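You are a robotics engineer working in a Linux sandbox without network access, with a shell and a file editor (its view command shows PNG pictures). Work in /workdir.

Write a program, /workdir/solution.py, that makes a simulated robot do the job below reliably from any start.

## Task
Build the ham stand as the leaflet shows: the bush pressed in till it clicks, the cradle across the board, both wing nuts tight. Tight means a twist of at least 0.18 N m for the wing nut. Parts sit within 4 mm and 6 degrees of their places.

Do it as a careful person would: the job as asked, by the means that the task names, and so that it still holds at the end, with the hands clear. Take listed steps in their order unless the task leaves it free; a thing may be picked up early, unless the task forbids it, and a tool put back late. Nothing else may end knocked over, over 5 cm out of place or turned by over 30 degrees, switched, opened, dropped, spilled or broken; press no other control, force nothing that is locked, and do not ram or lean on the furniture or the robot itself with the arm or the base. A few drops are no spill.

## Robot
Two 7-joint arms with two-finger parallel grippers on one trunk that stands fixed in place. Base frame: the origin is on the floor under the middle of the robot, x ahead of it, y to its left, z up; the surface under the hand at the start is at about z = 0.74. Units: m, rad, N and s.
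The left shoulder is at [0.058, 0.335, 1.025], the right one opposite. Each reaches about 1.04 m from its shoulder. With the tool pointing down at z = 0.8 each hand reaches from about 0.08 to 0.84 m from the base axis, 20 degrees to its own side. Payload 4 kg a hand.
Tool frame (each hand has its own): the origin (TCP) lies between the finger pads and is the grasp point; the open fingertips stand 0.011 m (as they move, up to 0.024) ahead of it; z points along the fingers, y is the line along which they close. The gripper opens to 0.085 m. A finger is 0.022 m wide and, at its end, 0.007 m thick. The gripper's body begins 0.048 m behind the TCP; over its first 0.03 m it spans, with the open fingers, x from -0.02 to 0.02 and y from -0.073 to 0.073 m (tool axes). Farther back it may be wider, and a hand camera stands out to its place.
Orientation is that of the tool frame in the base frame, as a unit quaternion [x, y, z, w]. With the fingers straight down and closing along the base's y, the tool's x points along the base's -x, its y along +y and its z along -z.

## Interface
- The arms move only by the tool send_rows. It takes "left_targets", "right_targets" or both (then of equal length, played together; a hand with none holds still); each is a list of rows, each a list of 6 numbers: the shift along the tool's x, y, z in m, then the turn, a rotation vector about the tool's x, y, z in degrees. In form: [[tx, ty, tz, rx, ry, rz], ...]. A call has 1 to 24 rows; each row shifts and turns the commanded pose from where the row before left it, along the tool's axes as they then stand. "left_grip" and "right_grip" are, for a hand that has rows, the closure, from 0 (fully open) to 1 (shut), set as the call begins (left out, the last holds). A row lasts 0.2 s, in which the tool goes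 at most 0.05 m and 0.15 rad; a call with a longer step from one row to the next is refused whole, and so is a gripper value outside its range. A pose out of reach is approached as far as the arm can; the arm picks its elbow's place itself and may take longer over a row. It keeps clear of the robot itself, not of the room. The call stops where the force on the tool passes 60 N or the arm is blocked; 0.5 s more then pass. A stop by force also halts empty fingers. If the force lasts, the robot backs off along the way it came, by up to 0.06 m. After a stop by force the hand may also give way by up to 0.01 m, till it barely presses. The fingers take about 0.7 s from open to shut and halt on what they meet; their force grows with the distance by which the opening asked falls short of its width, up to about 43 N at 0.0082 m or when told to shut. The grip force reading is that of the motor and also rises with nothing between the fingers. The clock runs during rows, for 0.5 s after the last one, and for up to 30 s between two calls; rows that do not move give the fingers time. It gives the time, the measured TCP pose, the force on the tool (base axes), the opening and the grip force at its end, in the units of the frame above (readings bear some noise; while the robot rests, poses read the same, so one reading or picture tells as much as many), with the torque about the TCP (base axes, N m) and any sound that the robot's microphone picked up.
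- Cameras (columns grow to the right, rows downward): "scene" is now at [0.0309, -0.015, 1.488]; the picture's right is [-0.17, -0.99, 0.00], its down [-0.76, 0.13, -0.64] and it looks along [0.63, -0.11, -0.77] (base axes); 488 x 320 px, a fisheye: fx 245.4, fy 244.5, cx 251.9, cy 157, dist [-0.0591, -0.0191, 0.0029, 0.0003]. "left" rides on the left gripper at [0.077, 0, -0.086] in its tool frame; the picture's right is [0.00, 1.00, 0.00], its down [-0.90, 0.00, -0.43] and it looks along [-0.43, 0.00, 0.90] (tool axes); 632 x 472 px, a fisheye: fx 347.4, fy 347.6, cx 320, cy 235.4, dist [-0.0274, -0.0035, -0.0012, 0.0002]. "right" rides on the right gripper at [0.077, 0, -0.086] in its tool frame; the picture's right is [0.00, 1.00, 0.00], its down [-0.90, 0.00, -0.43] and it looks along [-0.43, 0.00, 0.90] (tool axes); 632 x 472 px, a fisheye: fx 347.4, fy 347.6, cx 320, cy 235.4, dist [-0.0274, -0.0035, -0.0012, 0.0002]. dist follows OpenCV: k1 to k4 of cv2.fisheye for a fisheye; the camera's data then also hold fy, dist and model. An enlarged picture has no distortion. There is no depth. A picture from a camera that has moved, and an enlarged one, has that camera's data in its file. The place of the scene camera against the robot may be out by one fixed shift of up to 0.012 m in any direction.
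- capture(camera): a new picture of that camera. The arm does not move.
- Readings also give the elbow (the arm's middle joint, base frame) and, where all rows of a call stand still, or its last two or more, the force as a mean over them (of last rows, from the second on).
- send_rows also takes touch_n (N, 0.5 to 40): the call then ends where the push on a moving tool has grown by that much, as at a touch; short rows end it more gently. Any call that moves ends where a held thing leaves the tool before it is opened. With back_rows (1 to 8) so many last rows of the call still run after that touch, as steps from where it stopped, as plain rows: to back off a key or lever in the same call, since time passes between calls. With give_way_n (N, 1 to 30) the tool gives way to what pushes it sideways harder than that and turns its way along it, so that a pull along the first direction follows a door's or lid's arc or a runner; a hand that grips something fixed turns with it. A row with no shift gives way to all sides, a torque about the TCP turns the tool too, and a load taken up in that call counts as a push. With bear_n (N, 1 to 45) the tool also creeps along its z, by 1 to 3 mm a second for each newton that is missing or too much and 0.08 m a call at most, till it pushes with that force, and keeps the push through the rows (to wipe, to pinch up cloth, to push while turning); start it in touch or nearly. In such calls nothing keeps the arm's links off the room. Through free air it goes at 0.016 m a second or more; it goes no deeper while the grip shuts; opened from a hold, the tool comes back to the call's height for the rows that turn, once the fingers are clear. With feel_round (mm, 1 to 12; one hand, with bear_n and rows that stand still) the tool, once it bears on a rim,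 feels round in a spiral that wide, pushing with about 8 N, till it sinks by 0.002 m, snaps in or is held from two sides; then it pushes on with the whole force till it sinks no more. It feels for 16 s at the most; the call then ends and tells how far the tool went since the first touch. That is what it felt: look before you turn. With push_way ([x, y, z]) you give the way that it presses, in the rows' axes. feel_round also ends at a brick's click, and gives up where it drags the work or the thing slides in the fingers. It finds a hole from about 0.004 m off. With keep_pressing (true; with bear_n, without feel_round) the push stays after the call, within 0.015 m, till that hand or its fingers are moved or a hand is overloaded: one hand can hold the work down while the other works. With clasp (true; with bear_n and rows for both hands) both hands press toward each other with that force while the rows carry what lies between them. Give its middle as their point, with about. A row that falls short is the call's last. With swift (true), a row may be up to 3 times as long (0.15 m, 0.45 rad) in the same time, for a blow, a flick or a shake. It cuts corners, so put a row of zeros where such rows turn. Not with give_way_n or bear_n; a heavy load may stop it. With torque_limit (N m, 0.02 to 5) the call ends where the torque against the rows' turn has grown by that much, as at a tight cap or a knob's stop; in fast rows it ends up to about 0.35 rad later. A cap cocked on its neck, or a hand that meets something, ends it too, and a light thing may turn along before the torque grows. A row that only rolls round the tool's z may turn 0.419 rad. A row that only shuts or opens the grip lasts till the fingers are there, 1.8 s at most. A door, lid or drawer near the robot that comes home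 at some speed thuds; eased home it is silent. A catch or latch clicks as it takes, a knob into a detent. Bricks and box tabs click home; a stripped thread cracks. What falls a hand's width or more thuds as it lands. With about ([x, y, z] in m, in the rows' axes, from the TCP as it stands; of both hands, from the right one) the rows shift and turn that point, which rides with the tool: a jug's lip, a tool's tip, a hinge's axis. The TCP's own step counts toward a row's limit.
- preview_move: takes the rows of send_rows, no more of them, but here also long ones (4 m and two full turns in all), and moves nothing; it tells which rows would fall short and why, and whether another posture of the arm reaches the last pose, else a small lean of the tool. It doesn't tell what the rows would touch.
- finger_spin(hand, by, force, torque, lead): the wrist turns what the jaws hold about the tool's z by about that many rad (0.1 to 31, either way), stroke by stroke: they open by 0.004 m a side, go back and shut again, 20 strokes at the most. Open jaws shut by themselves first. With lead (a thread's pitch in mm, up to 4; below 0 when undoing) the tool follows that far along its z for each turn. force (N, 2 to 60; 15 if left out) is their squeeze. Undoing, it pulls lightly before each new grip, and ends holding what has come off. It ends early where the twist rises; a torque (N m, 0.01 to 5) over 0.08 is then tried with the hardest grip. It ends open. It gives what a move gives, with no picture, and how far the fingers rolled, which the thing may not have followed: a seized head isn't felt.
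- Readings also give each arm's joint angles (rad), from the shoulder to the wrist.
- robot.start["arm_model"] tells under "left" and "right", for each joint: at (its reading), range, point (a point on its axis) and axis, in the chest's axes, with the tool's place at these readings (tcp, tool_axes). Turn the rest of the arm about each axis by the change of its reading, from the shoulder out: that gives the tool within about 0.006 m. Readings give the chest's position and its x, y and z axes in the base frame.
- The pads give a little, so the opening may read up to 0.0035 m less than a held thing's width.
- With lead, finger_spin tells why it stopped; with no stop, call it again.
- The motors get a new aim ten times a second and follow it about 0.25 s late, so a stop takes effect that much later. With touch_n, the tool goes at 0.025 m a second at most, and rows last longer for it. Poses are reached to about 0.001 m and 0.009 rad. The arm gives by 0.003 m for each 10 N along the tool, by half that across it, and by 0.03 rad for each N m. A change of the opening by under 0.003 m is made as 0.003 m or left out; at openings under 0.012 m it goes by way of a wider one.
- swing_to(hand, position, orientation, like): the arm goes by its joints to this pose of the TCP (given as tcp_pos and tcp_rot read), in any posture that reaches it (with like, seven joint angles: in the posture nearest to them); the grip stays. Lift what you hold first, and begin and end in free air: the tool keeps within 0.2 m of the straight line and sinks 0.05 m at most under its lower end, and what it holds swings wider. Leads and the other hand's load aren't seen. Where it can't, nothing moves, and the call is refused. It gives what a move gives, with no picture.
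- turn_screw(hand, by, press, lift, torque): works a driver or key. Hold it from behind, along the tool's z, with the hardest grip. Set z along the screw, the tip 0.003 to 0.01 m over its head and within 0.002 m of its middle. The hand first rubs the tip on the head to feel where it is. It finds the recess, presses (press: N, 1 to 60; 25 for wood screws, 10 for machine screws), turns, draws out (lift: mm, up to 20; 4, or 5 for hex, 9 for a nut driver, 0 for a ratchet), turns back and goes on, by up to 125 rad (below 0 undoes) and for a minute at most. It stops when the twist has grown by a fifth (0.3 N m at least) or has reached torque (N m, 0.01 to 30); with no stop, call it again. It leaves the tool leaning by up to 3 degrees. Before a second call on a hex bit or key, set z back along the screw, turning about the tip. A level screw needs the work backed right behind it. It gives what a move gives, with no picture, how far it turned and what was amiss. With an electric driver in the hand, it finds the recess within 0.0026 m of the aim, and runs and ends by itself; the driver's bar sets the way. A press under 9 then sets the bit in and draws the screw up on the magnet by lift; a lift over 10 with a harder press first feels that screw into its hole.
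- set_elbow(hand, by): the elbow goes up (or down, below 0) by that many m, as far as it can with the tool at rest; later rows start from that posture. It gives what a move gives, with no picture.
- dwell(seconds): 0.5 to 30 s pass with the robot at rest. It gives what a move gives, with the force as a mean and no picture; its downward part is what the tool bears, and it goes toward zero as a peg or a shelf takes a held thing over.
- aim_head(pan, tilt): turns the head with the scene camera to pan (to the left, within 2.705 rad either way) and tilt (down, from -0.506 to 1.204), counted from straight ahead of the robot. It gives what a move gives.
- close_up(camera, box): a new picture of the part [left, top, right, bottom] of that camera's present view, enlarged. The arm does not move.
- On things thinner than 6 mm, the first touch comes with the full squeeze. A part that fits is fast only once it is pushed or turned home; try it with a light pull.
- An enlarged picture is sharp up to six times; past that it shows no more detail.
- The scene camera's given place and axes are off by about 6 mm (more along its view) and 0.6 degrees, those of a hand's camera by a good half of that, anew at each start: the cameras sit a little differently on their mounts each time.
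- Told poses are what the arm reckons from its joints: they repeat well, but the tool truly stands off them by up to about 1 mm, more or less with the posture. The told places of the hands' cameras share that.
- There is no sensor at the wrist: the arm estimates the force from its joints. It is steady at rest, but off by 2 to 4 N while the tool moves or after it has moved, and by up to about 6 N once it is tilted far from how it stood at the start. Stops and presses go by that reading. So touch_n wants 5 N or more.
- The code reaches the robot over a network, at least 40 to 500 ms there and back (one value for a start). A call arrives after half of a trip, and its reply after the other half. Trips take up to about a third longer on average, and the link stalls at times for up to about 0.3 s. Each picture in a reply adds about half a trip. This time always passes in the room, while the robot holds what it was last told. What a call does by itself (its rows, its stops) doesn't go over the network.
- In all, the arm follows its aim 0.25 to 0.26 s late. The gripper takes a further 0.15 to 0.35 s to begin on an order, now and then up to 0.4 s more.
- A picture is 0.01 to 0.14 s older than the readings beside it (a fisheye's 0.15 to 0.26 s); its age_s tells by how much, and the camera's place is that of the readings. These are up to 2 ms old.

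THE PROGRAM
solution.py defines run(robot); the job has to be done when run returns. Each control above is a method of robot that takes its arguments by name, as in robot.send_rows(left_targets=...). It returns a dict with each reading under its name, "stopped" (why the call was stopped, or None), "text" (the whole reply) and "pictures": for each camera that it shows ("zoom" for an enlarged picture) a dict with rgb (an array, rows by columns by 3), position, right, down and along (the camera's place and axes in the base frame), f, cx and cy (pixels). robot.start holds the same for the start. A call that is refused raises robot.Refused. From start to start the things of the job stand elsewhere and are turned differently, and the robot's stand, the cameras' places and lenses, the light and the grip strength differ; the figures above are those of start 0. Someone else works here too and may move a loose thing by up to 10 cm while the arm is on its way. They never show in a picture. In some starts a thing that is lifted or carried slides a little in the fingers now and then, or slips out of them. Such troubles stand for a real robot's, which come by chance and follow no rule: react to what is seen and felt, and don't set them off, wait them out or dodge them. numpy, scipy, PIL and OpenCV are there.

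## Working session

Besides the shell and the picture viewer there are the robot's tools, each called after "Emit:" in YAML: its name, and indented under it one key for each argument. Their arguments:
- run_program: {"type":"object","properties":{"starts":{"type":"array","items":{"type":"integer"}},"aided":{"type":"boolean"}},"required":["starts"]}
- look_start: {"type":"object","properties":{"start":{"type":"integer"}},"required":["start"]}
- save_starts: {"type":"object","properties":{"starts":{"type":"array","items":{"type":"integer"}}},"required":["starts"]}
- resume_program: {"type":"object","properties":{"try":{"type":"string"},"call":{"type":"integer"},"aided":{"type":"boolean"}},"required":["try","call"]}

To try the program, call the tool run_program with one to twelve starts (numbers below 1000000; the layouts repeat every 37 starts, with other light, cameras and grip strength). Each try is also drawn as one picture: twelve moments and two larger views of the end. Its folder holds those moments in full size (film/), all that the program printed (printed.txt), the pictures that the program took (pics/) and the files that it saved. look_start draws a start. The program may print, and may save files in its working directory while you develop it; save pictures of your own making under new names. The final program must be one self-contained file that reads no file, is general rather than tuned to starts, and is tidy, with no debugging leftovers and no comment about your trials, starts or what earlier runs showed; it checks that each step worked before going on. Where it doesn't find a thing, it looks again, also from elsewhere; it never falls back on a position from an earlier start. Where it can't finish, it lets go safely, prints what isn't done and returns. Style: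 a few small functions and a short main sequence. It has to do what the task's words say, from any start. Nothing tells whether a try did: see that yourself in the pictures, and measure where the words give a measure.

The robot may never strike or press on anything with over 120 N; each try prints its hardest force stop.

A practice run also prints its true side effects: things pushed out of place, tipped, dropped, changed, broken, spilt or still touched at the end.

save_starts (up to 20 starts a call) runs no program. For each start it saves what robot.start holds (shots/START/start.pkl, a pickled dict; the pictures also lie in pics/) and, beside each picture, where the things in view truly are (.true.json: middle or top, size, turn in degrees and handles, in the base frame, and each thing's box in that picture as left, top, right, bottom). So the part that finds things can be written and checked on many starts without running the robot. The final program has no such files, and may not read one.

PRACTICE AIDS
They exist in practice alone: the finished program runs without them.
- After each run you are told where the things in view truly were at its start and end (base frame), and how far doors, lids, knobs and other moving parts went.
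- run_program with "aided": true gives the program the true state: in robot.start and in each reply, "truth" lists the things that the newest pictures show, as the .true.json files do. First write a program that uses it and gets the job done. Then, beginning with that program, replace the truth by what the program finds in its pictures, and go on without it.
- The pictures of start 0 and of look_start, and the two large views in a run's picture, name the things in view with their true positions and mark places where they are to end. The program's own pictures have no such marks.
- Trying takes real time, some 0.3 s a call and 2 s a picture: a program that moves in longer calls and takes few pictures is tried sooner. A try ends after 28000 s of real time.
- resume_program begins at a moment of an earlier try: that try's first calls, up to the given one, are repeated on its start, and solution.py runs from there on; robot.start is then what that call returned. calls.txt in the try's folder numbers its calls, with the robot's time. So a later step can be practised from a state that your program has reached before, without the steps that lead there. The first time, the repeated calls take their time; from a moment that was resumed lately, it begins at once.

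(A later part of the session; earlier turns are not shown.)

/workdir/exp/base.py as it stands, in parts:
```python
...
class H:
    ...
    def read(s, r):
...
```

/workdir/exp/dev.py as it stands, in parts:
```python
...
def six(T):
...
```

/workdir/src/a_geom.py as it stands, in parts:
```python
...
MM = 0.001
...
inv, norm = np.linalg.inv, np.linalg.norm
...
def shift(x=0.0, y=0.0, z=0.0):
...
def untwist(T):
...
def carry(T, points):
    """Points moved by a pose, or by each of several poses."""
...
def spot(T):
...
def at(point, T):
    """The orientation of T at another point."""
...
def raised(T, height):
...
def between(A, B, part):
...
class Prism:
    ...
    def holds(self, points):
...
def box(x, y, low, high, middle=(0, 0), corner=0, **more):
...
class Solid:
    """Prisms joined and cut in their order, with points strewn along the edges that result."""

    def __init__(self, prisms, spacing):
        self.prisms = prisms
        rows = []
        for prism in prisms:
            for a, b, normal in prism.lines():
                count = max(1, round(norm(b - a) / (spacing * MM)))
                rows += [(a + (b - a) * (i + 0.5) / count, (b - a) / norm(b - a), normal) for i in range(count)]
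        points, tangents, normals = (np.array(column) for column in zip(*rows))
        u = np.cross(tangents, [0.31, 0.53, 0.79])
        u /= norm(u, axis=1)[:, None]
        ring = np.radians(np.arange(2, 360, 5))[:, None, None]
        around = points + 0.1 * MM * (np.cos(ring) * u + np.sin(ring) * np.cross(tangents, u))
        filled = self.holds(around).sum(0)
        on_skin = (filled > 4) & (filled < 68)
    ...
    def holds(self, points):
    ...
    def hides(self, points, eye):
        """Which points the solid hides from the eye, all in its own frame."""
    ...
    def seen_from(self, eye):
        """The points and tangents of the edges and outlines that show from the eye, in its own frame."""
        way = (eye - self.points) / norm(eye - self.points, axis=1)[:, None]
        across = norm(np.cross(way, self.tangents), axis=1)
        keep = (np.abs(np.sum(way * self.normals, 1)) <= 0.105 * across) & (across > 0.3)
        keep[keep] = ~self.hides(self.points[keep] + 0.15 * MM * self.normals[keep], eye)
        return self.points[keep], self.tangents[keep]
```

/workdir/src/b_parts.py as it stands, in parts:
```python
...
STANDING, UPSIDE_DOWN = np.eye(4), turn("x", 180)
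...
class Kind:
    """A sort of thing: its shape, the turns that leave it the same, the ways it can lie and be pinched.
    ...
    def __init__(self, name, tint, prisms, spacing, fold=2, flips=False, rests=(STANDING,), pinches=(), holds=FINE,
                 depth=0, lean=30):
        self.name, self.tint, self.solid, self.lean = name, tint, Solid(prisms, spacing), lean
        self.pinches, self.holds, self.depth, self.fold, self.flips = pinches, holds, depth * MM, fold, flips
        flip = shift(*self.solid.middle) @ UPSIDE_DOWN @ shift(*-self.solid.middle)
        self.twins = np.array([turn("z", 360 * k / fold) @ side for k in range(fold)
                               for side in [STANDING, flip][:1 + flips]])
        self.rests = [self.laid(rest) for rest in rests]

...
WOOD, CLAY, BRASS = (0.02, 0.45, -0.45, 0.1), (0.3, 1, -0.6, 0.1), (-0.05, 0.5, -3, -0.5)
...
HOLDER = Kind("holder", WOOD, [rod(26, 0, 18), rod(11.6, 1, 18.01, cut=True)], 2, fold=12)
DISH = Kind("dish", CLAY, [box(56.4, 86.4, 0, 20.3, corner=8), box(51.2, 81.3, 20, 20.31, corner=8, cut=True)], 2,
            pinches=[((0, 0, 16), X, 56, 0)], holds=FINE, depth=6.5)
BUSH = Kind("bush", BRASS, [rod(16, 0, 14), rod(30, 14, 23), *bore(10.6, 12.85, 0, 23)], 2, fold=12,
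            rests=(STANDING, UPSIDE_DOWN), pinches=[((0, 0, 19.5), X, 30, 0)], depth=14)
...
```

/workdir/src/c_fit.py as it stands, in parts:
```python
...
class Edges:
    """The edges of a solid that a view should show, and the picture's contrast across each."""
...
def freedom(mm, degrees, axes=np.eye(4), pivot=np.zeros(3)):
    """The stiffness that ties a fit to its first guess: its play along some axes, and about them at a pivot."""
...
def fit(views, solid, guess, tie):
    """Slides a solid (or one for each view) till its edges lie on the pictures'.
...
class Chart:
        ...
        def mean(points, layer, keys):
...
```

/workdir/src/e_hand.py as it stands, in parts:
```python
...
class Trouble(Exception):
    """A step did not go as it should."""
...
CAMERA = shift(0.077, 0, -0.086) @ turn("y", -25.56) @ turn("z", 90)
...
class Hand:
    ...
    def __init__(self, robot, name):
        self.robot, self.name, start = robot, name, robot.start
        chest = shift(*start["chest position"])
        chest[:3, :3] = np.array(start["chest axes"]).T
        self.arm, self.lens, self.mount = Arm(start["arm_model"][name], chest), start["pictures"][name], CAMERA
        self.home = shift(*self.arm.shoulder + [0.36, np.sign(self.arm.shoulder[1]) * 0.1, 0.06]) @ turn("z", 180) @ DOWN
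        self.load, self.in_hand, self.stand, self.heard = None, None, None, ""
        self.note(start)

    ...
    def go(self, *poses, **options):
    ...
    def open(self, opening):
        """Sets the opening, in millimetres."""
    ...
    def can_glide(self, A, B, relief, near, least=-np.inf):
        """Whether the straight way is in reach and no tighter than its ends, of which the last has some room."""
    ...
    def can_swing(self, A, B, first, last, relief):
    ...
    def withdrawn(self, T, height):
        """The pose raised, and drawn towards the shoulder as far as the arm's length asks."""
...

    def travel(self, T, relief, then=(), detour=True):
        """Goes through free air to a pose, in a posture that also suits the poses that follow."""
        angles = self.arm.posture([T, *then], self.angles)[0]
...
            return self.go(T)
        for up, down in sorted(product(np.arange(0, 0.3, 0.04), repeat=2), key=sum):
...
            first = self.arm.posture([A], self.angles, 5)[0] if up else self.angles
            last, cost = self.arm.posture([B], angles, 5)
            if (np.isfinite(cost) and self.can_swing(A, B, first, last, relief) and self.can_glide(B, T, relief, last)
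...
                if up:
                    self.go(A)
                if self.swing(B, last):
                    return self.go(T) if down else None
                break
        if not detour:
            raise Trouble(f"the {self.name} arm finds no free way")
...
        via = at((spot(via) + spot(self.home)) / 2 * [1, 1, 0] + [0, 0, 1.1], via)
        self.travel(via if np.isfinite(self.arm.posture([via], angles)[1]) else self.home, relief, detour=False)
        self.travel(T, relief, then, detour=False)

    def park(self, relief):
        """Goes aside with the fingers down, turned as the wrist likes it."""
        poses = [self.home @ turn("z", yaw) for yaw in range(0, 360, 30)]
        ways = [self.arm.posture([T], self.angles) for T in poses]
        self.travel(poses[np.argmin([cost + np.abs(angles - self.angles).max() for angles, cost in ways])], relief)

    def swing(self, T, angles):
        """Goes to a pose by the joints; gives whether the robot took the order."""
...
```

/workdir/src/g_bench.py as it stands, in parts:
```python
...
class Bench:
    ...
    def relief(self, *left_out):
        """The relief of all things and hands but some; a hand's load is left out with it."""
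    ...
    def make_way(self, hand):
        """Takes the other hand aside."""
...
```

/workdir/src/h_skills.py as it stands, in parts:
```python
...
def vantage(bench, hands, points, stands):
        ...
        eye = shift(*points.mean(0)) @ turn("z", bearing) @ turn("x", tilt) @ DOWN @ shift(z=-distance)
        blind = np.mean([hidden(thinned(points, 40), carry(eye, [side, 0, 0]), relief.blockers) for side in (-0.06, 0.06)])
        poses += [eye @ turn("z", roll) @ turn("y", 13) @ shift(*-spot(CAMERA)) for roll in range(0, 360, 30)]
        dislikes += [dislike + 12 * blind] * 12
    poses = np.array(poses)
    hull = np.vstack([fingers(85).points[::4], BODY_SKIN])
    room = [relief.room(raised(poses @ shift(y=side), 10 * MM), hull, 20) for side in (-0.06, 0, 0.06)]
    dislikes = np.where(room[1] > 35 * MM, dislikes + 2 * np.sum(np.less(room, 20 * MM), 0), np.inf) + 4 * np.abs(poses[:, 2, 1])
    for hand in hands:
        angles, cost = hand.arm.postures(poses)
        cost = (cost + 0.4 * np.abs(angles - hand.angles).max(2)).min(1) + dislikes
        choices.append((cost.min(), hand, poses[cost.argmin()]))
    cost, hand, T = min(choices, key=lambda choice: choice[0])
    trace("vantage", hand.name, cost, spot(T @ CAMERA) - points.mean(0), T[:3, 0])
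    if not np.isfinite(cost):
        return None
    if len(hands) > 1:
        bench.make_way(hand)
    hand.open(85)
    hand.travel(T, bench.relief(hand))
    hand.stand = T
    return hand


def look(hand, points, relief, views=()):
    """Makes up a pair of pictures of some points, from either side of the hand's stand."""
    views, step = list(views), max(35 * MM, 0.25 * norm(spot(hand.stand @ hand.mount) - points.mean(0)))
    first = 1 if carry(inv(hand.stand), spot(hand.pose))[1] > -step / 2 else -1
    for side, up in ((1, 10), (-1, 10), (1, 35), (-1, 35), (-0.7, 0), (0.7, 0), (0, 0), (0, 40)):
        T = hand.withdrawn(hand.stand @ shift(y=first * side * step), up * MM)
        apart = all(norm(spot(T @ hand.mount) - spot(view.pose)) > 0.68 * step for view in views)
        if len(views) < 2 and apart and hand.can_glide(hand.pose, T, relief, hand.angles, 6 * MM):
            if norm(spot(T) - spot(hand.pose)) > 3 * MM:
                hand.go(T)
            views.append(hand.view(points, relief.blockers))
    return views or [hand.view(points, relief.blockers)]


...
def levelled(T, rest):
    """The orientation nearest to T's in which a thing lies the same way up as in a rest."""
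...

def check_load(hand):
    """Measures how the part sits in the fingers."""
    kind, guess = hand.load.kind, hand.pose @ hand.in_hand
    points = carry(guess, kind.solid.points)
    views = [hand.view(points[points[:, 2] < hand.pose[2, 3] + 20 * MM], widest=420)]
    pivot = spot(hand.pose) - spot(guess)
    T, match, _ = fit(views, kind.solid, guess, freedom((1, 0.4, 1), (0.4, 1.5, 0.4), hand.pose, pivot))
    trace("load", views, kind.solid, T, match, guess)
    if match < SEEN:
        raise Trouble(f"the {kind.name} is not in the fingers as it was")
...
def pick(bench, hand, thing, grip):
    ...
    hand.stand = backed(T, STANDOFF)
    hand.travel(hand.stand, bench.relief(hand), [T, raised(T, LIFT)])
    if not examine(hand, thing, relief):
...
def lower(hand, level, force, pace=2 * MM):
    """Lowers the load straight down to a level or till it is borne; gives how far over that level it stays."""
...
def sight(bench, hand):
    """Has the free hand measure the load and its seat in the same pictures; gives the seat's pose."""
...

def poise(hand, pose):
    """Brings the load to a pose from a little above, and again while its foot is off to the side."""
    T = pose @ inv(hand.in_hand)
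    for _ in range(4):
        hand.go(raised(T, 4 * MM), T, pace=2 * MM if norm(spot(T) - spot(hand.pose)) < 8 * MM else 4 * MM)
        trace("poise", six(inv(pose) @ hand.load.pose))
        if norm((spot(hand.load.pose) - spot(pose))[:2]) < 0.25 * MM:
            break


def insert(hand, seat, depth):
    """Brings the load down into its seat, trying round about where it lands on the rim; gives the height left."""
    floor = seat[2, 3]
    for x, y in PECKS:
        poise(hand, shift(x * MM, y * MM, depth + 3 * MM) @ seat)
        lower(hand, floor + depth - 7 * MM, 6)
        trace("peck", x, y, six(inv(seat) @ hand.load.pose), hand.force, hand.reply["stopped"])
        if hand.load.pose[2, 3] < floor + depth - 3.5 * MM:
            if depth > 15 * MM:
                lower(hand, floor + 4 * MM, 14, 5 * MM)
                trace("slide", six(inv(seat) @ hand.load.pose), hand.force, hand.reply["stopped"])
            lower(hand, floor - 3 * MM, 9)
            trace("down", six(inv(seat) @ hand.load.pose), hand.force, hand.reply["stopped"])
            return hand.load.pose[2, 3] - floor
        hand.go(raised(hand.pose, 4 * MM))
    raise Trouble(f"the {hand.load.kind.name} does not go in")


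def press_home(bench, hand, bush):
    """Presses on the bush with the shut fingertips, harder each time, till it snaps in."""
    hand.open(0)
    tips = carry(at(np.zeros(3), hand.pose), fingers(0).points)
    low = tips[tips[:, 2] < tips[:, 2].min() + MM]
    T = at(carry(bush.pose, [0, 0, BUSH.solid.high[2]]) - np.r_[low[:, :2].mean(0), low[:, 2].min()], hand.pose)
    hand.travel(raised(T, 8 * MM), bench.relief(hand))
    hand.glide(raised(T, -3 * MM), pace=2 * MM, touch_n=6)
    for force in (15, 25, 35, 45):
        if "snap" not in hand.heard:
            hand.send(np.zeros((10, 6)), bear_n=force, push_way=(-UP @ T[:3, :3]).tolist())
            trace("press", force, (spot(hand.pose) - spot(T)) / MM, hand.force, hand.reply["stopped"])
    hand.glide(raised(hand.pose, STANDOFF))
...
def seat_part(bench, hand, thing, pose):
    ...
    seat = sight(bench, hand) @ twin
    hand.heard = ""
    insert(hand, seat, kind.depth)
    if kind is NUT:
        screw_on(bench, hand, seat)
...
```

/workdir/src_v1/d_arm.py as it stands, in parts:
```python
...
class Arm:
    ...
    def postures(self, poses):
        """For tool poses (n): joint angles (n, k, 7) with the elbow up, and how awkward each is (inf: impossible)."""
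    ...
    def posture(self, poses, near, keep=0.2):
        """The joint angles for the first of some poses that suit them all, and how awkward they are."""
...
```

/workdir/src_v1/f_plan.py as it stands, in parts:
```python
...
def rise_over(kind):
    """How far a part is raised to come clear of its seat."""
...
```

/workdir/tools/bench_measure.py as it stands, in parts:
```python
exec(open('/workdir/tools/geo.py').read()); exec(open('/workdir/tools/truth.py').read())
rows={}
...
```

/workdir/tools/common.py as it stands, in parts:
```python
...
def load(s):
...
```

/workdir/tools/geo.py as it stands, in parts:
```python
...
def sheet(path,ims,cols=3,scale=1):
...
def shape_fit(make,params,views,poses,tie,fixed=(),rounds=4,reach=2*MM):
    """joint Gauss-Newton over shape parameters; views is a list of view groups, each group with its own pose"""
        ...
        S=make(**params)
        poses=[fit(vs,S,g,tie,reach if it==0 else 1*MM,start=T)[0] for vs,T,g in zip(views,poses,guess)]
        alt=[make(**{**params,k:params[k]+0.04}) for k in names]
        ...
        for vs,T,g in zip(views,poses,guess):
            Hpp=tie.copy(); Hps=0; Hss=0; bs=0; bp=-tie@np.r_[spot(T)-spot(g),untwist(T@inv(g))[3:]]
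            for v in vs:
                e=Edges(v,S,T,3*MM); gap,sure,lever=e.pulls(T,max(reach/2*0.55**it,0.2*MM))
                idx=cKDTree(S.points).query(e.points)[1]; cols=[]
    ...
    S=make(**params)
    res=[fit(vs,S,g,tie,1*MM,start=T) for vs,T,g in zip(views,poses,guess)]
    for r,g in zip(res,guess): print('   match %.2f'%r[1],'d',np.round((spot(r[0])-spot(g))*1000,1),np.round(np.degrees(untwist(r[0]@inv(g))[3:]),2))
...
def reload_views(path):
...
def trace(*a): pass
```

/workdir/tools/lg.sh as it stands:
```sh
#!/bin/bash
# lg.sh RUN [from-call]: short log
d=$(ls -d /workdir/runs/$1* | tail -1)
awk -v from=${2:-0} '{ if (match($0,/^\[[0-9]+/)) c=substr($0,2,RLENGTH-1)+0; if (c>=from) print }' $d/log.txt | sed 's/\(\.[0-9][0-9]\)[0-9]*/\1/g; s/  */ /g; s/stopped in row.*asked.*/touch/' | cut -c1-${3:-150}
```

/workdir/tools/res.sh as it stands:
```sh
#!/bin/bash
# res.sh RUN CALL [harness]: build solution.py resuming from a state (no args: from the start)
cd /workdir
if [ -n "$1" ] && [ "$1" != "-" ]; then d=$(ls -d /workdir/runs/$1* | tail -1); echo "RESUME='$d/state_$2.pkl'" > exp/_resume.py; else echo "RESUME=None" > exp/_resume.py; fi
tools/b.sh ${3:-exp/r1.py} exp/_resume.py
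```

Emit:
run_program:
  starts: [3]
  aided: true

```text
start 3: the program crashed; ended at 114 s after 89 calls; force stops 0; side effects: none; picture: runs/018_start3/film.png
truly, at the start (base frame, m): ham stand board middle [0.675, 0.02, 0.753], turned -90.0 degrees; upright middle [0.626, 0.418, 0.752], turned -93.0 degrees; spacer sleeve middle [0.554, 0.273, 0.759], turned -93.0 degrees; upright middle [0.622, 0.332, 0.752], turned -93.0 degrees; spacer sleeve middle [0.684, 0.267, 0.759], turned -93.0 degrees; brace panel middle [0.603, -0.275, 0.758], turned 116.0 degrees; hoof saddle middle [0.723, -0.259, 0.757], turned -90.0 degrees; clamp bar middle [0.723, -0.327, 0.756], turned -90.0 degrees; hip cradle middle [0.723, -0.393, 0.783], turned -90.0 degrees; drip dish middle [0.603, -0.383, 0.754], turned 0.0 degrees; wing nut middle [0.52, -0.256, 0.754], turned -90.0 degrees; wing nut middle [0.522, -0.309, 0.751], turned 12.0 degrees; swivel bush middle [0.497, -0.363, 0.755], turned 63.0 degrees; green spares tray middle [0.638, -0.325, 0.751], turned -90.0 degrees; green parts tray middle [0.628, 0.354, 0.746], turned -93.0 degrees; ham stand leaflet middle [0.96, 0.025, 0.873], turned -96.0 degrees
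truly, at the end (base frame, m): ham stand board middle [0.675, 0.02, 0.753], turned -90.0 degrees; upright middle [0.626, 0.418, 0.752], turned -93.0 degrees; spacer sleeve middle [0.554, 0.273, 0.759], turned -93.0 degrees; upright middle [0.622, 0.332, 0.752], turned -93.0 degrees; spacer sleeve middle [0.684, 0.267, 0.759], turned -93.0 degrees; brace panel middle [0.603, -0.275, 0.758], turned 116.0 degrees; hoof saddle middle [0.723, -0.259, 0.757], turned -90.0 degrees; clamp bar middle [0.723, -0.327, 0.756], turned -90.0 degrees; hip cradle middle [0.723, -0.393, 0.783], turned -90.0 degrees; drip dish middle [0.603, -0.383, 0.754], turned 0.0 degrees; wing nut middle [0.52, -0.256, 0.754], turned -90.0 degrees; wing nut middle [0.522, -0.309, 0.751], turned 12.0 degrees; swivel bush middle [0.497, -0.363, 0.755], turned 63.0 degrees; green spares tray middle [0.638, -0.325, 0.751], turned -90.0 degrees; green parts tray middle [0.628, 0.354, 0.746], turned -93.0 degrees
Traceback (most recent call last):
  File "solution.py", line 1475, in run
    hand.travel(T, bench.relief(hand)); hand.settle()
    ~~~~~~~~~~~^^^^^^^^^^^^^^^^^^^^^^^
  File "solution.py", line 827, in travel
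    self.travel(T, relief, then, detour=False)
    ~~~~~~~~~~~^^^^^^^^^^^^^^^^^^^^^^^^^^^^^^^
  File "solution.py", line 823, in travel
    raise Trouble(f"the {self.name} arm finds no free way")
<run_path>.Trouble: the right arm finds no free way
```

```bash
cd /workdir && cat runs/018*/log.txt | sed 's/  */ /g'
```

```text
[4 14s] start [ 0.1 0.2 -0.3 0. 0. 0.23]
[24 29s] stair y [-0.5 0.7 0.3 0. -0.3 -0. -0.4 -0.7 0.3 -0.1 0.2 0.5 -0.4 -0. 0.3 -0.4 0. 0.3 -0.5 -0.1]
[44 44s] stair x [-0.6 0.3 -0.1 -0.3 -0.7 0.4 -0.1 -0.3 0.3 0. 0.3 0.6 -0.2 0.2 0.5 -0.3 0.2 0.4 -0.5 0. ]
[52 55s] detour [0. 0. 4.] 2 mean [-0.08 -0.03 -0.06] sd [0.32 0.17 0.3 ] y [ 0.2 0. 0.06 -0.36 -0.12 -0.19 0.13 0.02]
[60 66s] detour [3. 3. 4.] 2 mean [-0.25 0.2 0.01] sd [0.29 0.26 0.2 ] y [ 0.02 0.49 0.13 0.07 -0.18 0.16 0.23 0.69]
[68 74s] detour [3. 3. 4.] 1 mean [-0.46 0.26 0.29] sd [0.24 0.2 0.32] y [0.24 0.01 0.25 0.62 0.32 0.1 0.08 0.47]
[76 86s] detour [8. 8. 8.] 2 mean [-0.73 0.03 -0.1 ] sd [0.16 0.28 0.2 ] y [ 0.33 0.36 -0.15 -0.01 0.07 -0.57 0.21 -0.03]
[84 106s] detour [3. 3. 4.] 5 mean [0.14 0.74 0.27] sd [0.28 0.37 0.17] y [0.01 0.83 0.6 0.44 0.79 0.94 1.3 1.03]
[87 109s] creep [ 0.08 1.13 -0.2 ] [-0.12 1.03 -0.4 ]
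[88 112s] rest rows [-0.12 1.03 -0.4 ]
```

```bash
cd /workdir && python3 - <<'EOF'
import cv2, numpy as np
d='runs/015_start3/'
a=cv2.imread(d+'v003_held.jpg'); b=cv2.imread(d+'v005_seated.jpg'); c=cv2.imread(d+'v002_load.jpg'); e=cv2.imread(d+'v001_measure.jpg')
cv2.imwrite('view/a.png', np.vstack([np.hstack([a[:, :632], b[:, :632]]), np.hstack([c, e[:, :632]])]))
EOF
```

```text
(no output)
```

View /workdir/view/a.png

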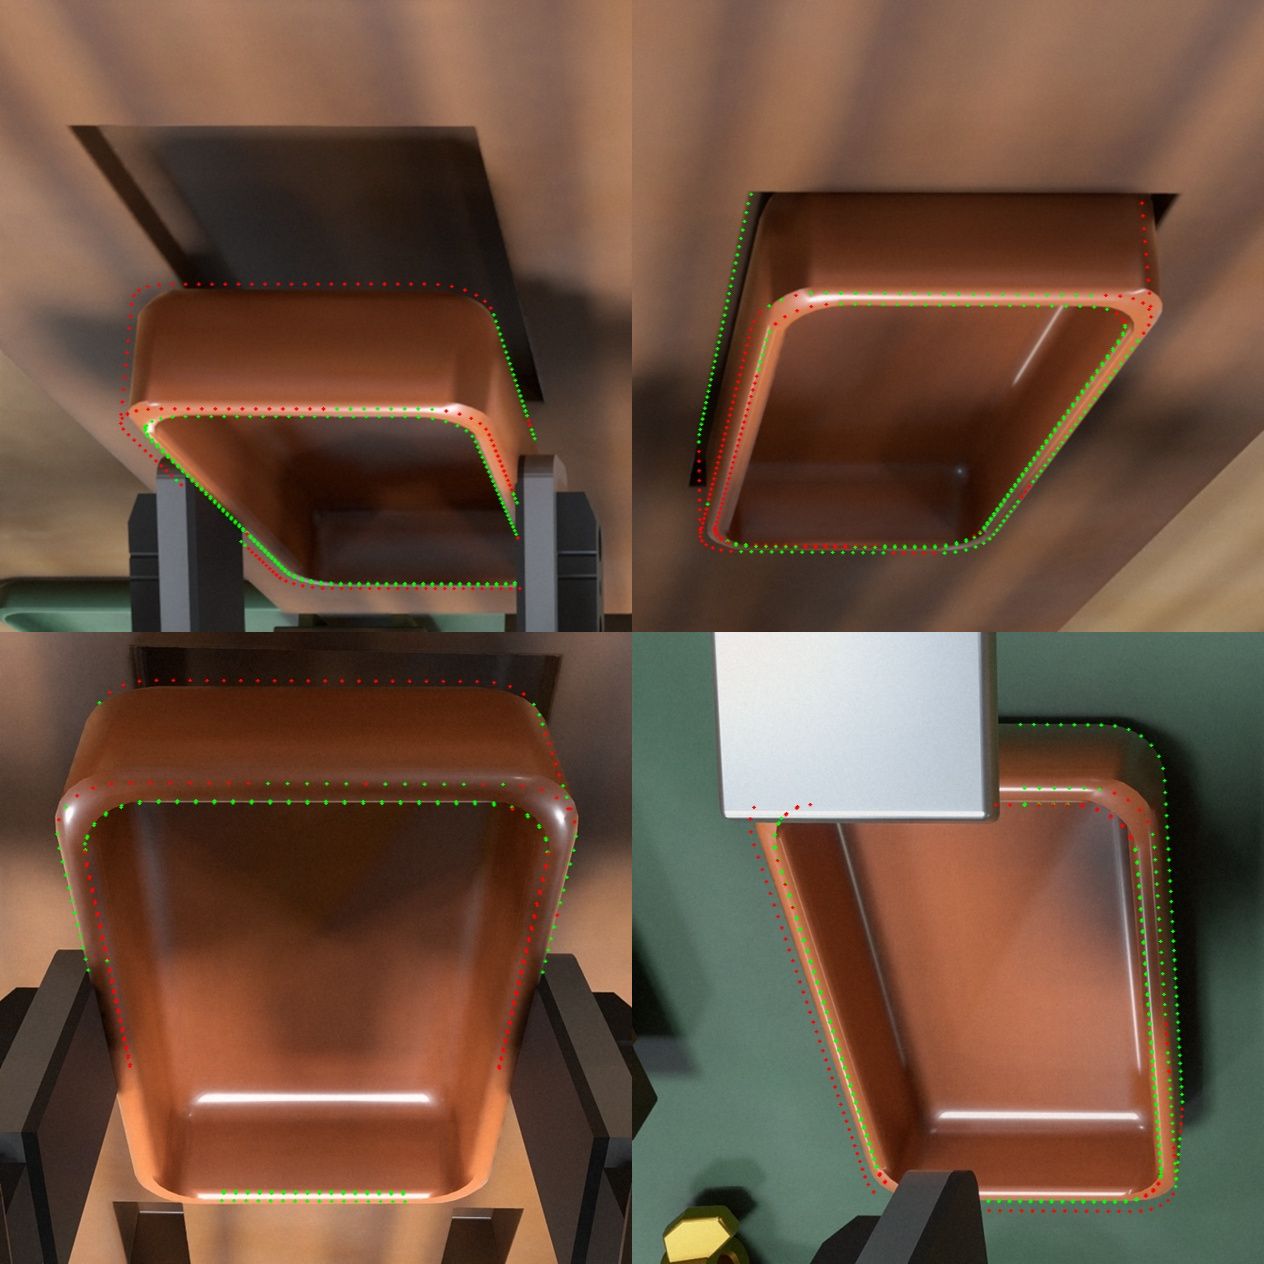

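```bash
cd /workdir && python3 - <<'EOF'
s = open('tools/geo.py').read()
s = s.replace("poses=[fit(vs,S,g,tie,reach if it==0 else 1*MM,start=T)[0] for vs,T,g in zip(views,poses,guess)]", "poses=[fit(vs,S,T,tie)[0] for vs,T,g in zip(views,poses,guess)]")
s = s.replace("e=Edges(v,S,T,3*MM)", "e=Edges(v,S,T)").replace("res=[fit(vs,S,g,tie,1*MM,start=T) for", "res=[fit(vs,S,T,tie) for")
s = s.replace("bp=-tie@np.r_[spot(T)-spot(g),untwist(T@inv(g))[3:]]", "bp=np.zeros(6)")
open('tools/geo.py', 'w').write(s)
EOF
cat > /tmp/d.py <<'EOF'
import sys; sys.path.insert(0,'/workdir/tools')
from geo import *
sets=[reload_views('/workdir/runs/'+p) for p in ('015_start3/v001.pkl','015_start3/v002.pkl','015_start3/v003.pkl','015_start3/v005.pkl','014_start3/v051.pkl','014_start3/v053.pkl','014_start3/v054.pkl')]
def make(ox,oy,zt,t,zb,ix,iy,c,ci):
    return Solid([box(ox,oy,zt,zb,corner=c,taper=t/56), box(ix,iy,zt-0.3,zt+0.01,corner=ci,cut=True)],2)
Ts=[levelled(d['T'],STANDING) for d,_ in sets]
for d,vs in sets:
    for v in vs: v.blockers=[b for b in v.blockers if b[0] is not DISH.solid]
ims=shape_fit(make,dict(ox=55.6,oy=85.6,zt=19.7,t=54,zb=1,ix=51.4,iy=81.4,c=8,ci=6.5),[v for _,v in sets],Ts,freedom(1,0.15),fixed=('zt',),rounds=5,reach=1.2*MM)
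sheet('/workdir/view/a.png',[cv2.resize(ims[i],(632,632)) for i in (0,2,3,5)],2)
EOF
python3 /tmp/d.py
```

```text
{'ox': '55.39±0.05', 'oy': '85.21±0.13', 't': '53.93±0.11', 'zb': '0.22±0.15', 'ix': '51.19±0.04', 'iy': '82.04±0.11', 'c': '7.10±0.15', 'ci': '7.42±0.17'}
   match 0.73 d [ 2.2 -0.2  0.4] [-0.22  0.2   0.03]
   match 0.59 d [-0.7 -1.7  0.9] [-0.09 -0.06 -0.  ]
   match 0.73 d [ 0.2 -0.4  0.6] [ 0.13 -0.31  0.1 ]
   match 0.65 d [0.1 0.2 0.8] [ 0.03 -0.16  0.09]
   match 0.75 d [-0.7  0.2  0. ] [ 0.01 -0.11  0.38]
   match 0.61 d [ 0.4 -2.5  1.4] [ 0.28  0.02 -0.05]
   match 0.64 d [-0.9 -0.9  1.3] [-0.11  0.17 -0.11]
```

View /workdir/view/a.png

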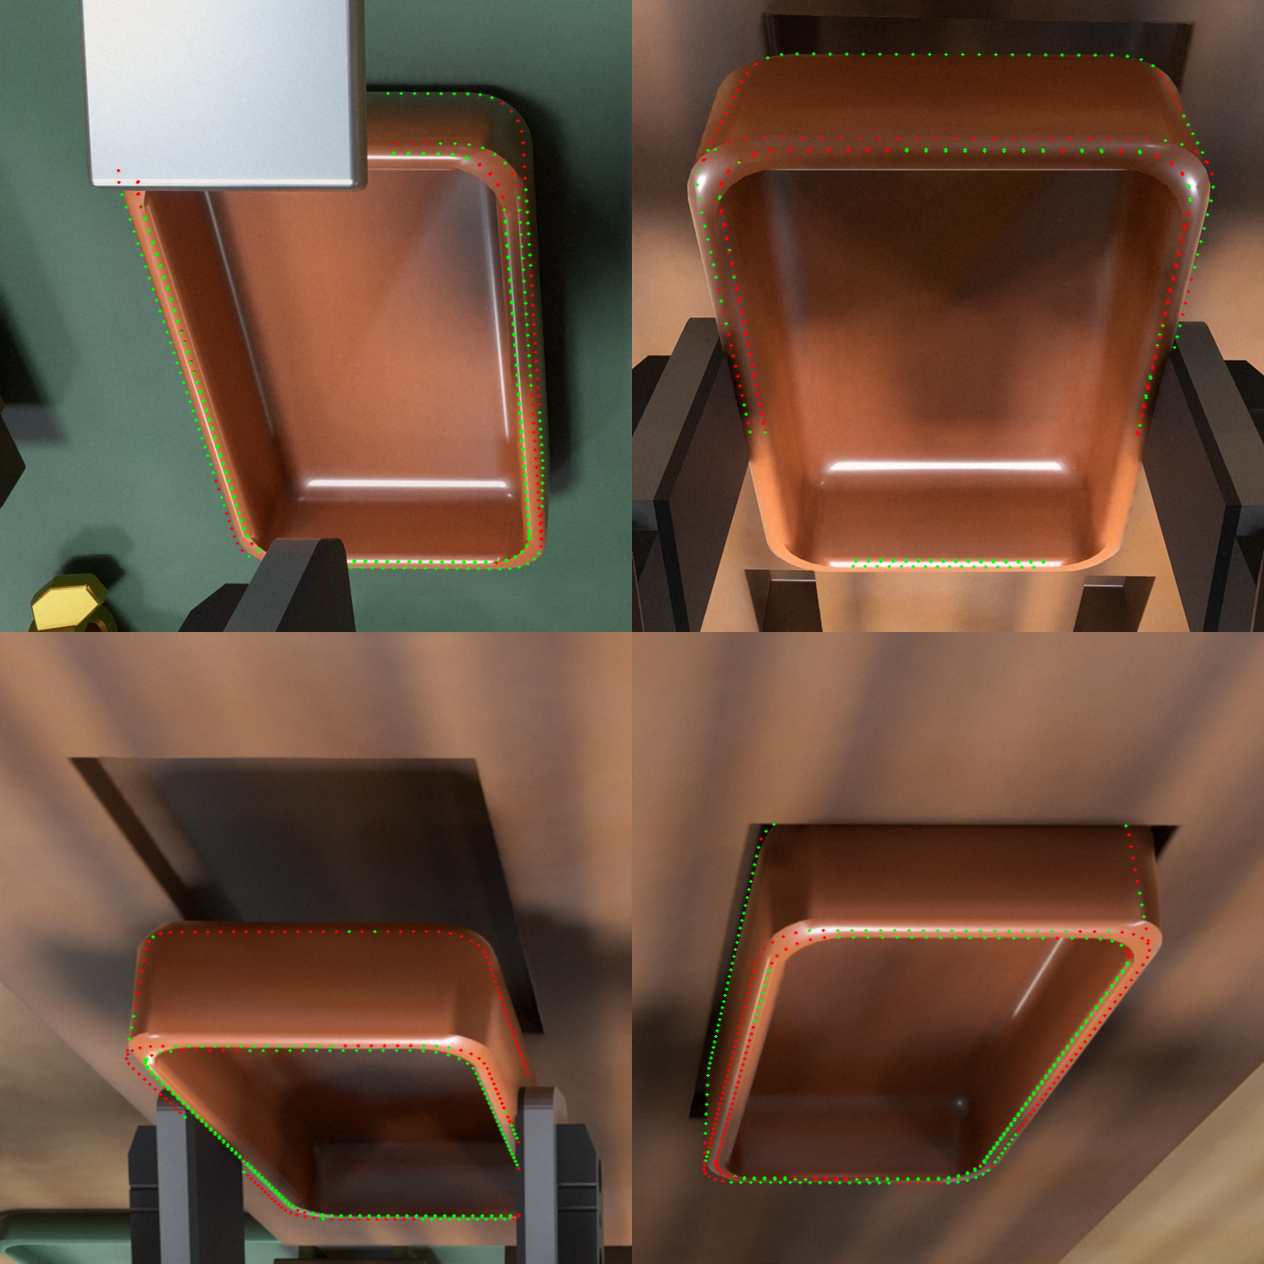

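```bash
cd /workdir && python3 - <<'EOF'
s = open('src/a_geom.py').read()
s = s.replace('''    """Prisms joined and cut in their order, with points strewn along the edges that result."""

    def __init__(self, prisms, spacing):
        self.prisms = prisms
''', '''    """Prisms joined and cut in their order, with points strewn along the edges that result.

    The edges of a rounded solid only show where they are its outline.
    """

    def __init__(self, prisms, spacing, rounded=False):
        self.prisms, self.rounded = prisms, rounded
''')
s = s.replace('''        keep[keep] = ~self.hides(self.points[keep] + 0.15''', '''        if self.rounded:
            keep &= self.normals.any(1) | ~self.holds(self.points - 0.5 * MM * way)
        keep[keep] = ~self.hides(self.points[keep] + 0.15''')
open('src/a_geom.py', 'w').write(s)
s = open('src/b_parts.py').read()
s = s.replace("depth=0, lean=30):", "depth=0, lean=30, rounded=False):").replace("Solid(prisms, spacing), lean", "Solid(prisms, spacing, rounded), lean")
open('src/b_parts.py', 'w').write(s)
s = open('/tmp/d.py').read()
s = s.replace("box(ix,iy,zt-0.3,zt+0.01,corner=ci,cut=True)],2)", "box(ix,iy,5,zt+0.01,corner=ci,cut=True)],2,True)").replace("ox=55.6,oy=85.6,zt=19.7,t=54,zb=1,ix=51.4,iy=81.4,c=8,ci=6.5", "ox=55.2,oy=85.2,zt=19.6,t=55,zb=0.6,ix=51,iy=81,c=8,ci=6")
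open('/tmp/d.py', 'w').write(s)
EOF
python3 /tmp/d.py
```

```text
{'ox': '55.83±0.08', 'oy': '85.38±0.18', 't': '55.34±0.10', 'zb': '0.62±0.09', 'ix': '49.85±0.05', 'iy': '79.28±0.15', 'c': '7.74±0.13', 'ci': '6.01±0.16'}
   match 0.88 d [ 1.5 -0.7  0.4] [ 0.22 -0.56  0.03]
   match 0.85 d [ 0.  -1.1  1.2] [-0.69 -0.02 -0.01]
   match 0.78 d [1.  1.4 0.7] [ 0.07  0.1  -0.29]
   match 0.84 d [-0.7 -3.7 -1.8] [-0.71  0.04 -0.24]
   match 0.78 d [ 0.9 -0.3 -0.4] [-0.58 -0.1  -0.01]
   match 0.88 d [-0.3 -2.5  2.2] [-0.67 -0.   -0.02]
   match 0.86 d [-0.1 -0.8  2.2] [-0.51  0.08 -0.15]
```

```bash
cd /workdir && python3 - <<'EOF'
s = open('src/b_parts.py').read()
old = s[s.index('DISH = Kind'):s.index('BUSH = Kind')]
s = s.replace(old, '''DISH = Kind("dish", CLAY, [box(55.6, 85.4, 0.3, 19.6, corner=7.7), box(49.9, 79.6, 5, 19.61, corner=6, cut=True)], 2,
            pinches=[((0, 0, 16), X, 56, 0)], depth=6.5, rounded=True)
''')
open('src/b_parts.py', 'w').write(s)

s = open('src/h_skills.py').read()
a, b = s.index('PECKS = '), s.index('def press_home')
s = s[:a] + '''def poise(hand, pose):
    """Brings the load to a pose, and again from a little above while its foot is off to the side."""
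    T = pose @ inv(hand.in_hand)
    hand.go(raised(T, 3 * MM), T, pace=5 * MM)
    for _ in range(3):
        miss = spot(pose) - spot(hand.load.pose)
        trace("poise", six(inv(pose) @ hand.load.pose))
        if norm(miss[:2]) < 0.4 * MM:
            return
        T = shift(*0.6 * miss) @ hand.pose
        hand.go(raised(T, 3 * MM), T, pace=2 * MM)


def peck(hand, seat, tries):
    """Lowers the load into the mouth of its seat, each time where that most likely is after the misses so far."""
    spots = spot(seat) + np.array(list(product(np.arange(-2.4, 2.5, 0.15), np.arange(-2.4, 2.5, 0.15), [0]))) * MM
    likely = 1 / (1 + (norm(spots - spot(seat), axis=1) / (0.8 * MM)) ** 2)
    mouth = seat[2, 3] + hand.load.kind.depth
    for _ in range(tries):
        poise(hand, at(np.r_[spots[likely.argmax(), :2], mouth + 2.5 * MM], seat))
        left = lower(hand, mouth - 7 * MM, 6)
        trace("peck", (spots[likely.argmax()] - spot(seat)) / MM, six(inv(seat) @ hand.load.pose), hand.force, hand.reply["stopped"])
        if left < 3.5 * MM:
            return True
        likely *= 1 - 0.7 * np.exp(-(norm((spots - spot(hand.load.pose))[:, :2], axis=1) / (0.6 * MM)) ** 3)
        hand.go(raised(hand.pose, 5 * MM))
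    return False


def insert(bench, hand, twin):
    """Brings the load down into its seat and gives the seat's pose."""
    kind = hand.load.kind
    for tries in (4, 10, 16):
        check_load(hand)
        seat = sight(bench, hand) @ twin
        if peck(hand, seat, tries):
            if kind.depth > 15 * MM:
                lower(hand, seat[2, 3] + 4 * MM, 14, 5 * MM)
                trace("slide", six(inv(seat) @ hand.load.pose), hand.force, hand.reply["stopped"])
            lower(hand, seat[2, 3] - 3 * MM, 9)
            trace("down", six(inv(seat) @ hand.load.pose), hand.force, hand.reply["stopped"])
            return seat
        hand.go(raised(seat @ inv(hand.in_hand), rise_over(kind)))
    raise Trouble(f"the {kind.name} does not go in")


''' + s[b:]
s = s.replace('''    check_load(hand)
    seat = sight(bench, hand) @ twin
    hand.heard = ""
    insert(hand, seat, kind.depth)
''', '''    hand.heard = ""
    seat = insert(bench, hand, twin)
''')
a, b = s.index('    for hand in hands:\n        angles, cost = hand.arm.postures(poses)'), s.index('def look(')
s = s[:a] + '''    for hand in hands:
        angles, cost = hand.arm.postures(poses)
        cost = (cost + 0.4 * np.abs(angles - hand.angles).max(2)).min(1) + dislikes
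        if len(hands) == 1:
            cost[(carry(poses, spot(CAMERA))[:, 0, 1] - points[:, 1].mean()) * hand.side < 0.1] = np.inf
        choices += [(cost[i], hand, poses[i]) for i in np.argsort(cost)[:4] if np.isfinite(cost[i])]
    for cost, hand, T in sorted(choices, key=lambda choice: choice[0]):
        trace("vantage", hand.name, cost, spot(T @ CAMERA) - points.mean(0), T[:3, 0])
        if len(hands) > 1:
            bench.make_way(hand)
        hand.open(85)
        if hand.travel(T, bench.relief(hand)):
            hand.stand = T
            return hand
    return None


''' + s[b:]
s = s.replace("cost[(carry(poses, spot(CAMERA))[:, 0, 1] - points[:, 1].mean())", "cost[((poses @ CAMERA)[:, 1, 3] - points[:, 1].mean())")
s = s.replace("hand.travel(hand.stand,", "hand.reach(hand.stand,").replace("    hand.travel(", "    hand.reach(")
open('src/h_skills.py', 'w').write(s)

s = open('src/e_hand.py').read()
a, b = s.index('    def travel('), s.index('    def park(')
s = s[:a] + '''    def hop(self, T, relief, then):
        """Goes to a pose straight, or up, by the joints and down; gives whether there was such a way."""
        angles = self.arm.posture([T, *then], self.angles)[0]
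        if np.abs(angles - self.angles).max() < 0.7 and self.can_glide(self.pose, T, relief, self.angles):
            self.go(T)
            return True
        for up, down in sorted(product(np.arange(0, 0.3, 0.04), repeat=2), key=sum):
            A, B = self.withdrawn(self.pose, up), self.withdrawn(T, down)
            first = self.arm.posture([A], self.angles, 5)[0] if up else self.angles
            last, cost = self.arm.posture([B], angles, 5)
            if (np.isfinite(cost) and self.can_swing(A, B, first, last, relief) and self.can_glide(B, T, relief, last)
                    and (not up or self.can_glide(self.pose, A, relief, self.angles))):
                if up:
                    self.go(A)
                swung = self.swing(B, last)
                if swung and down:
                    self.go(T)
                return swung
        return False

    def travel(self, T, relief, then=()):
        """Goes through free air to a pose, in a posture that also suits those that follow; gives whether it could."""
        if self.hop(T, relief, then):
            return True
        via = self.withdrawn(between(self.pose, T, 0.5), 0.02)
        via = at((spot(via) + spot(self.home)) / 2 * [1, 1, 0] + [0, 0, 1.1], via)
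        return any(self.hop(stop, relief, ()) and self.hop(T, relief, then) for stop in (via, self.home))

    def reach(self, T, relief, then=()):
        if not self.travel(T, relief, then):
            raise Trouble(f"the {self.name} arm finds no free way")

''' + s[b:]
s = s.replace("self.travel(poses[np.argmin", "self.reach(poses[np.argmin")
s = s.replace("        self.home = shift(*self.arm.shoulder + [0.36, np.sign(self.arm.shoulder[1]) * 0.1, 0.06])", "        self.side = np.sign(self.arm.shoulder[1])\n        self.home = shift(*self.arm.shoulder + [0.36, 0.1 * self.side, 0.06])")
open('src/e_hand.py', 'w').write(s)
EOF
tools/res.sh 015 141; grep -c . runs/015_start3/calls.txt; head -3 runs/015_start3/calls.txt; tail -3 runs/015_start3/calls.txt
```

```text
159
1 4.1 s send_rows
2 6.4 s send_rows
3 7.5 s dwell
157 223.2 s dwell
158 223.2 s close_up
159 227.1 s swing_to
```

Emit:
resume_program:
  try: "015_start3"
  call: 141
  aided: true

```text
start 3: the program ran to its end; ended at 410 s after 129 calls; force stops 0; side effects: none; picture: runs/019_start3/film.png
truly, at the start (base frame, m): ham stand board middle [0.675, 0.02, 0.753], turned -90.0 degrees; upright middle [0.626, 0.418, 0.752], turned -93.0 degrees; spacer sleeve middle [0.554, 0.273, 0.759], turned -93.0 degrees; upright middle [0.622, 0.332, 0.752], turned -93.0 degrees; spacer sleeve middle [0.684, 0.267, 0.759], turned -93.0 degrees; brace panel middle [0.603, -0.275, 0.758], turned 116.0 degrees; hoof saddle middle [0.723, -0.259, 0.757], turned -90.0 degrees; clamp bar middle [0.723, -0.327, 0.756], turned -90.0 degrees; hip cradle middle [0.723, -0.393, 0.783], turned -90.0 degrees; drip dish middle [0.603, -0.383, 0.754], turned 0.0 degrees; wing nut middle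 [0.52, -0.256, 0.754], turned -90.0 degrees; wing nut middle [0.522, -0.309, 0.751], turned 12.0 degrees; swivel bush middle [0.497, -0.363, 0.755], turned 63.0 degrees; green spares tray middle [0.638, -0.325, 0.751], turned -90.0 degrees; green parts tray middle [0.628, 0.354, 0.746], turned -93.0 degrees; ham stand leaflet middle [0.96, 0.025, 0.873], turned -96.0 degrees
truly, at the end (base frame, m): ham stand board middle [0.675, 0.02, 0.753], turned -90.0 degrees; upright middle [0.717, 0.154, 0.867], turned -90.0 degrees; spacer sleeve middle [0.554, 0.273, 0.759], turned -93.0 degrees; upright middle [0.622, 0.332, 0.752], turned -93.0 degrees; spacer sleeve middle [0.684, 0.267, 0.759], turned -93.0 degrees; brace panel middle [0.603, -0.275, 0.758], turned -121.0 degrees; hoof saddle middle [0.723, -0.259, 0.757], turned -90.0 degrees; clamp bar middle [0.723, -0.327, 0.756], turned -90.0 degrees; hip cradle middle [0.675, -0.106, 0.797], turned -90.0 degrees; drip dish middle [0.676, 0.031, 0.771], turned -90.0 degrees; wing nut middle [0.52, -0.256, 0.754], turned -90.0 degrees; wing nut middle [0.524, -0.308, 0.751], turned 12.0 degrees; swivel bush middle [0.675, -0.105, 0.765], turned -151.0 degrees; green parts tray middle [0.628, 0.354, 0.746], turned -93.0 degrees; ham stand leaflet middle [0.96, 0.025, 0.873], turned -96.0 degrees; green spares tray middle [0.638, -0.325, 0.751], turned -90.0 degrees
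```

```bash
cd /workdir && tools/lg.sh 019 0 200 | cut -c1-150
```

```text
[142 183s] STATE bush
[142 183s] plan bush right 30 292 True 0.19
[151 204s] v001 measure bush match 0.95 moved [1.19 0.39 0.46] [ 0. -0. 0.42] at [ 496.8 -362.7 744.8]
[159 224s] v002 load bush match 0.95 moved [0.44 0.42 0.78] [ 0.26 -0.12 0. ] at [ 675.1 -105.4 789.8]
[159 224s] vantage left 6.34 [0. 0.2 0.14] [ 0. -0.37 0.93]
[167 243s] v003 held bush match 0.94 moved [-0.47 -0.79 -1.45] [-0.32 0.43 -0.01] at [ 674.5 -106.3 788.3]
[167 243s] v004 board board match 0.90 moved [ 0.52 1.04 -3.62] [-0.01 -0.01 -0.16] at [675.2 19.8 765.2]
[168 246s] poise [ 0.43 -0.03 -0.52 -0.18 0.21 -0.1 ]
[169 247s] poise [ 0.56 -0.06 0.49 -0.18 0.21 -0.1 ]
[170 248s] poise [-0.07 0.03 0.28 -0.18 0.21 -0.1 ]
[171 250s] peck [0. 0. 0.] [-0.48 -0.07 6.48 -0.18 0.21 -0.1 ] [-1.4 0.5 -0.1] None
[172 251s] down [-0.13 -0.46 1.89 -0.18 0.21 -0.1 ] [-3.9 -1.6 7.1] None
[178 261s] SOUND ['heard: snap']
[178 261s] press 15 [ 0.19 0.05 -0.51] [-6.7 -1.5 15.2] None
[179 262s] after [ 0.19 -0.25 38.49]
[185 267s] v005 seated bush match 0.95 moved [-0.01 1.1 1.15] [ 0.03 -0.07 -0.08] at [ 674.5 -104.2 752.8]
[185 267s] STATE cradle
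[185 267s] plan cradle right 22 195 True 0.20
[195 288s] v006 measure cradle match 0.67 moved [-1.15 0.67 0.17] [-0. -0.02 -0.64] at [ 721.4 -392.7 743.8]
[203 299s] v007 load cradle match 0.93 moved [-0.9 0.28 -0.13] [-0.04 0.11 0.44] at [ 673.6 -106.4 795.2]
[203 299s] vantage left 6.77 [-0.14 0.17 0.09] [-0.38 0.45 -0.81]
[212 319s] v008 held cradle match 0.72 moved [ 1.71 -2.06 3.2 ] [-0.18 -0.02 -0.22] at [ 675.3 -108.5 798.4]
[212 319s] v009 bearer bush match 0.97 moved [-0.09 -2.55 1.91] [-0.09 0. -0.02] at [ 674.4 -106.7 754.7]
[212 319s] span 0.00 [[-0.11 -1.45 3.06]]
[213 321s] poise [ 0.47 -0.39 -0.19 -0.09 0.1 -0.09]
[214 322s] poise [-0.53 0.5 0.21 -0.09 0.1 -0.09]
[215 324s] poise [ 0.27 -0.5 -0.29 -0.09 0.1 -0.09]
[217 326s] peck [0. 0. 0.] [-0.13 -0.43 9.51 -0.09 0.1 -0.09] [-0.6 0.3 -1.6] None
[218 328s] slide [-0.03 -0.31 4.41 -0.09 0.1 -0.09] [-0.5 2.6 -0.8] None
[219 329s] down [-0.03 -0.2 -0.2 0.03 0.1 -0.09] [-1.6 0.2 1. ] None
[226 336s] v010 seated cradle match 0.76 moved [ 0.15 -0.08 -0.33] [0.46 0.16 0.09] at [ 674.4 -106.5 760.4]
[226 336s] STATE upright
[226 336s] plan upright left 56 211 True 90.02
[236 355s] v011 measure upright match 0.79 moved [-0.33 -1.55 0.37] [-0.01 0.02 0.13] at [509. 423.1 751.9]
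[245 372s] v012 load upright match 0.81 moved [-0.45 -0.33 0.5 ] [-0.14 -0.78 -0.01] at [719. 155.1 783.6]
[245 372s] vantage right 6.29 [ 0. -0.22 0.09] [ 0. -0.59 -0.81]
[254 387s] v013 held upright match 0.84 moved [0.37 0.81 3.56] [-0.07 0.92 0.06] at [717.5 155.7 787.1]
[254 387s] v014 board board match 0.90 moved [-0.93 -0.8 2.77] [-0.03 0.06 0.14] at [674.3 19. 768. ]
[255 389s] poise [-0.25 0.72 -0.55 0.12 -0.05 0.03]
[256 391s] poise [-0.62 0.2 0.6 0.04 0.11 -0.06]
[257 392s] poise [ 0.4 0.29 -0.56 -0.04 0.27 -0.14]
[259 395s] peck [0. 0. 0.] [-0.39 0.04 8.64 0.04 0.28 -0.06] [ 0.3 2.6 -1.3] None
[260 396s] slide [-0.19 0.06 3.94 0.04 0.27 -0.22] [ 0. 2.8 -1.3] None
[261 398s] down [-0.43 -0.02 0.66 0.2 0.36 -0.06] [-0.8 3.2 3.4] None
[269 405s] v015 seated upright match 0.81 moved [ 0.55 -0.28 -0.06] [ 0.09 0.11 -0.05] at [717. 153.7 751.4]
[269 405s] STATE upright
[269 405s] plan upright left 56 207 False 75.00
[270 410s] TROUBLE the left arm finds no free way
[270 410s] vantage right 0.89 [-0.04 -0.05 0.29] [0.58 0.69 0.42]
[270 410s] Traceback (most recent call last):
 File "solution.py", line 1334, in fit_part
 picked = pick(bench, hand, thing, grip)
 File "solution.py", line 1151, in pick
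 hand.reach(hand.stand, bench.relief(hand), [T, raised(T, LIFT)])
 ~~~~~~~~~~^^^^^^^^^^^^^^^^^^^^^^^^^^^^^^^^^^^^^^^^^^^^^^^^^^^^^^
 File "solution.py", line 842, in reach
 raise Trouble(f"the {self.name} arm finds no free way")
<run_path>.Trouble: the left arm finds no free way

During handling of the above exception, another exception occurred:

Traceback (most recent call last):
 File "solution.py", line 1515, in run
 fit_part(bench, thing)
 ~~~~~~~~^^^^^^^^^^^^^^
 File "solution.py", line 1338, in fit_part
 find_parts(bench, [thing], [where])
 ~~~~~~~~~~^^^^^^^^^^^^^^^^^^^^^^^^^
 File "solution.py", line 1445, in find_parts
 hand = vantage(bench, bench.hands, square(centre + 30 * MM * UP, 0.08), FROM_ABOVE)
 File "solution.py", line 1058, in vantage
 bench.make_way(hand)
 ~~~~~~~~~~~~~~^^^^^^
 File "solution.py", line 1025, in make_way
 other.park(self.relief(other))
 ~~~~~~~~~~^^^^^^^^^^^^^^^^^^^^
 File "solution.py", line 848, in park
 self.reach(poses[np.argmin([cost + np.abs(angles - self.angles).max() for angles, cost in ways])], relief)
 ~~~~~~~~~~^^^^^^^^^^^^^^^^^^^^^^^^^^^^^^^^^^^^^^^^^^^^^^^^^^^^^^^^^^^^^^^^^^^^^^^^^^^^^^^^^^^^^^^^^^^^^^^^
 File "solution.py", line 842, in reach
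 raise Trouble(f"the {self.name} arm finds no free way")
<run_path>.Trouble: the left arm finds no free way
```

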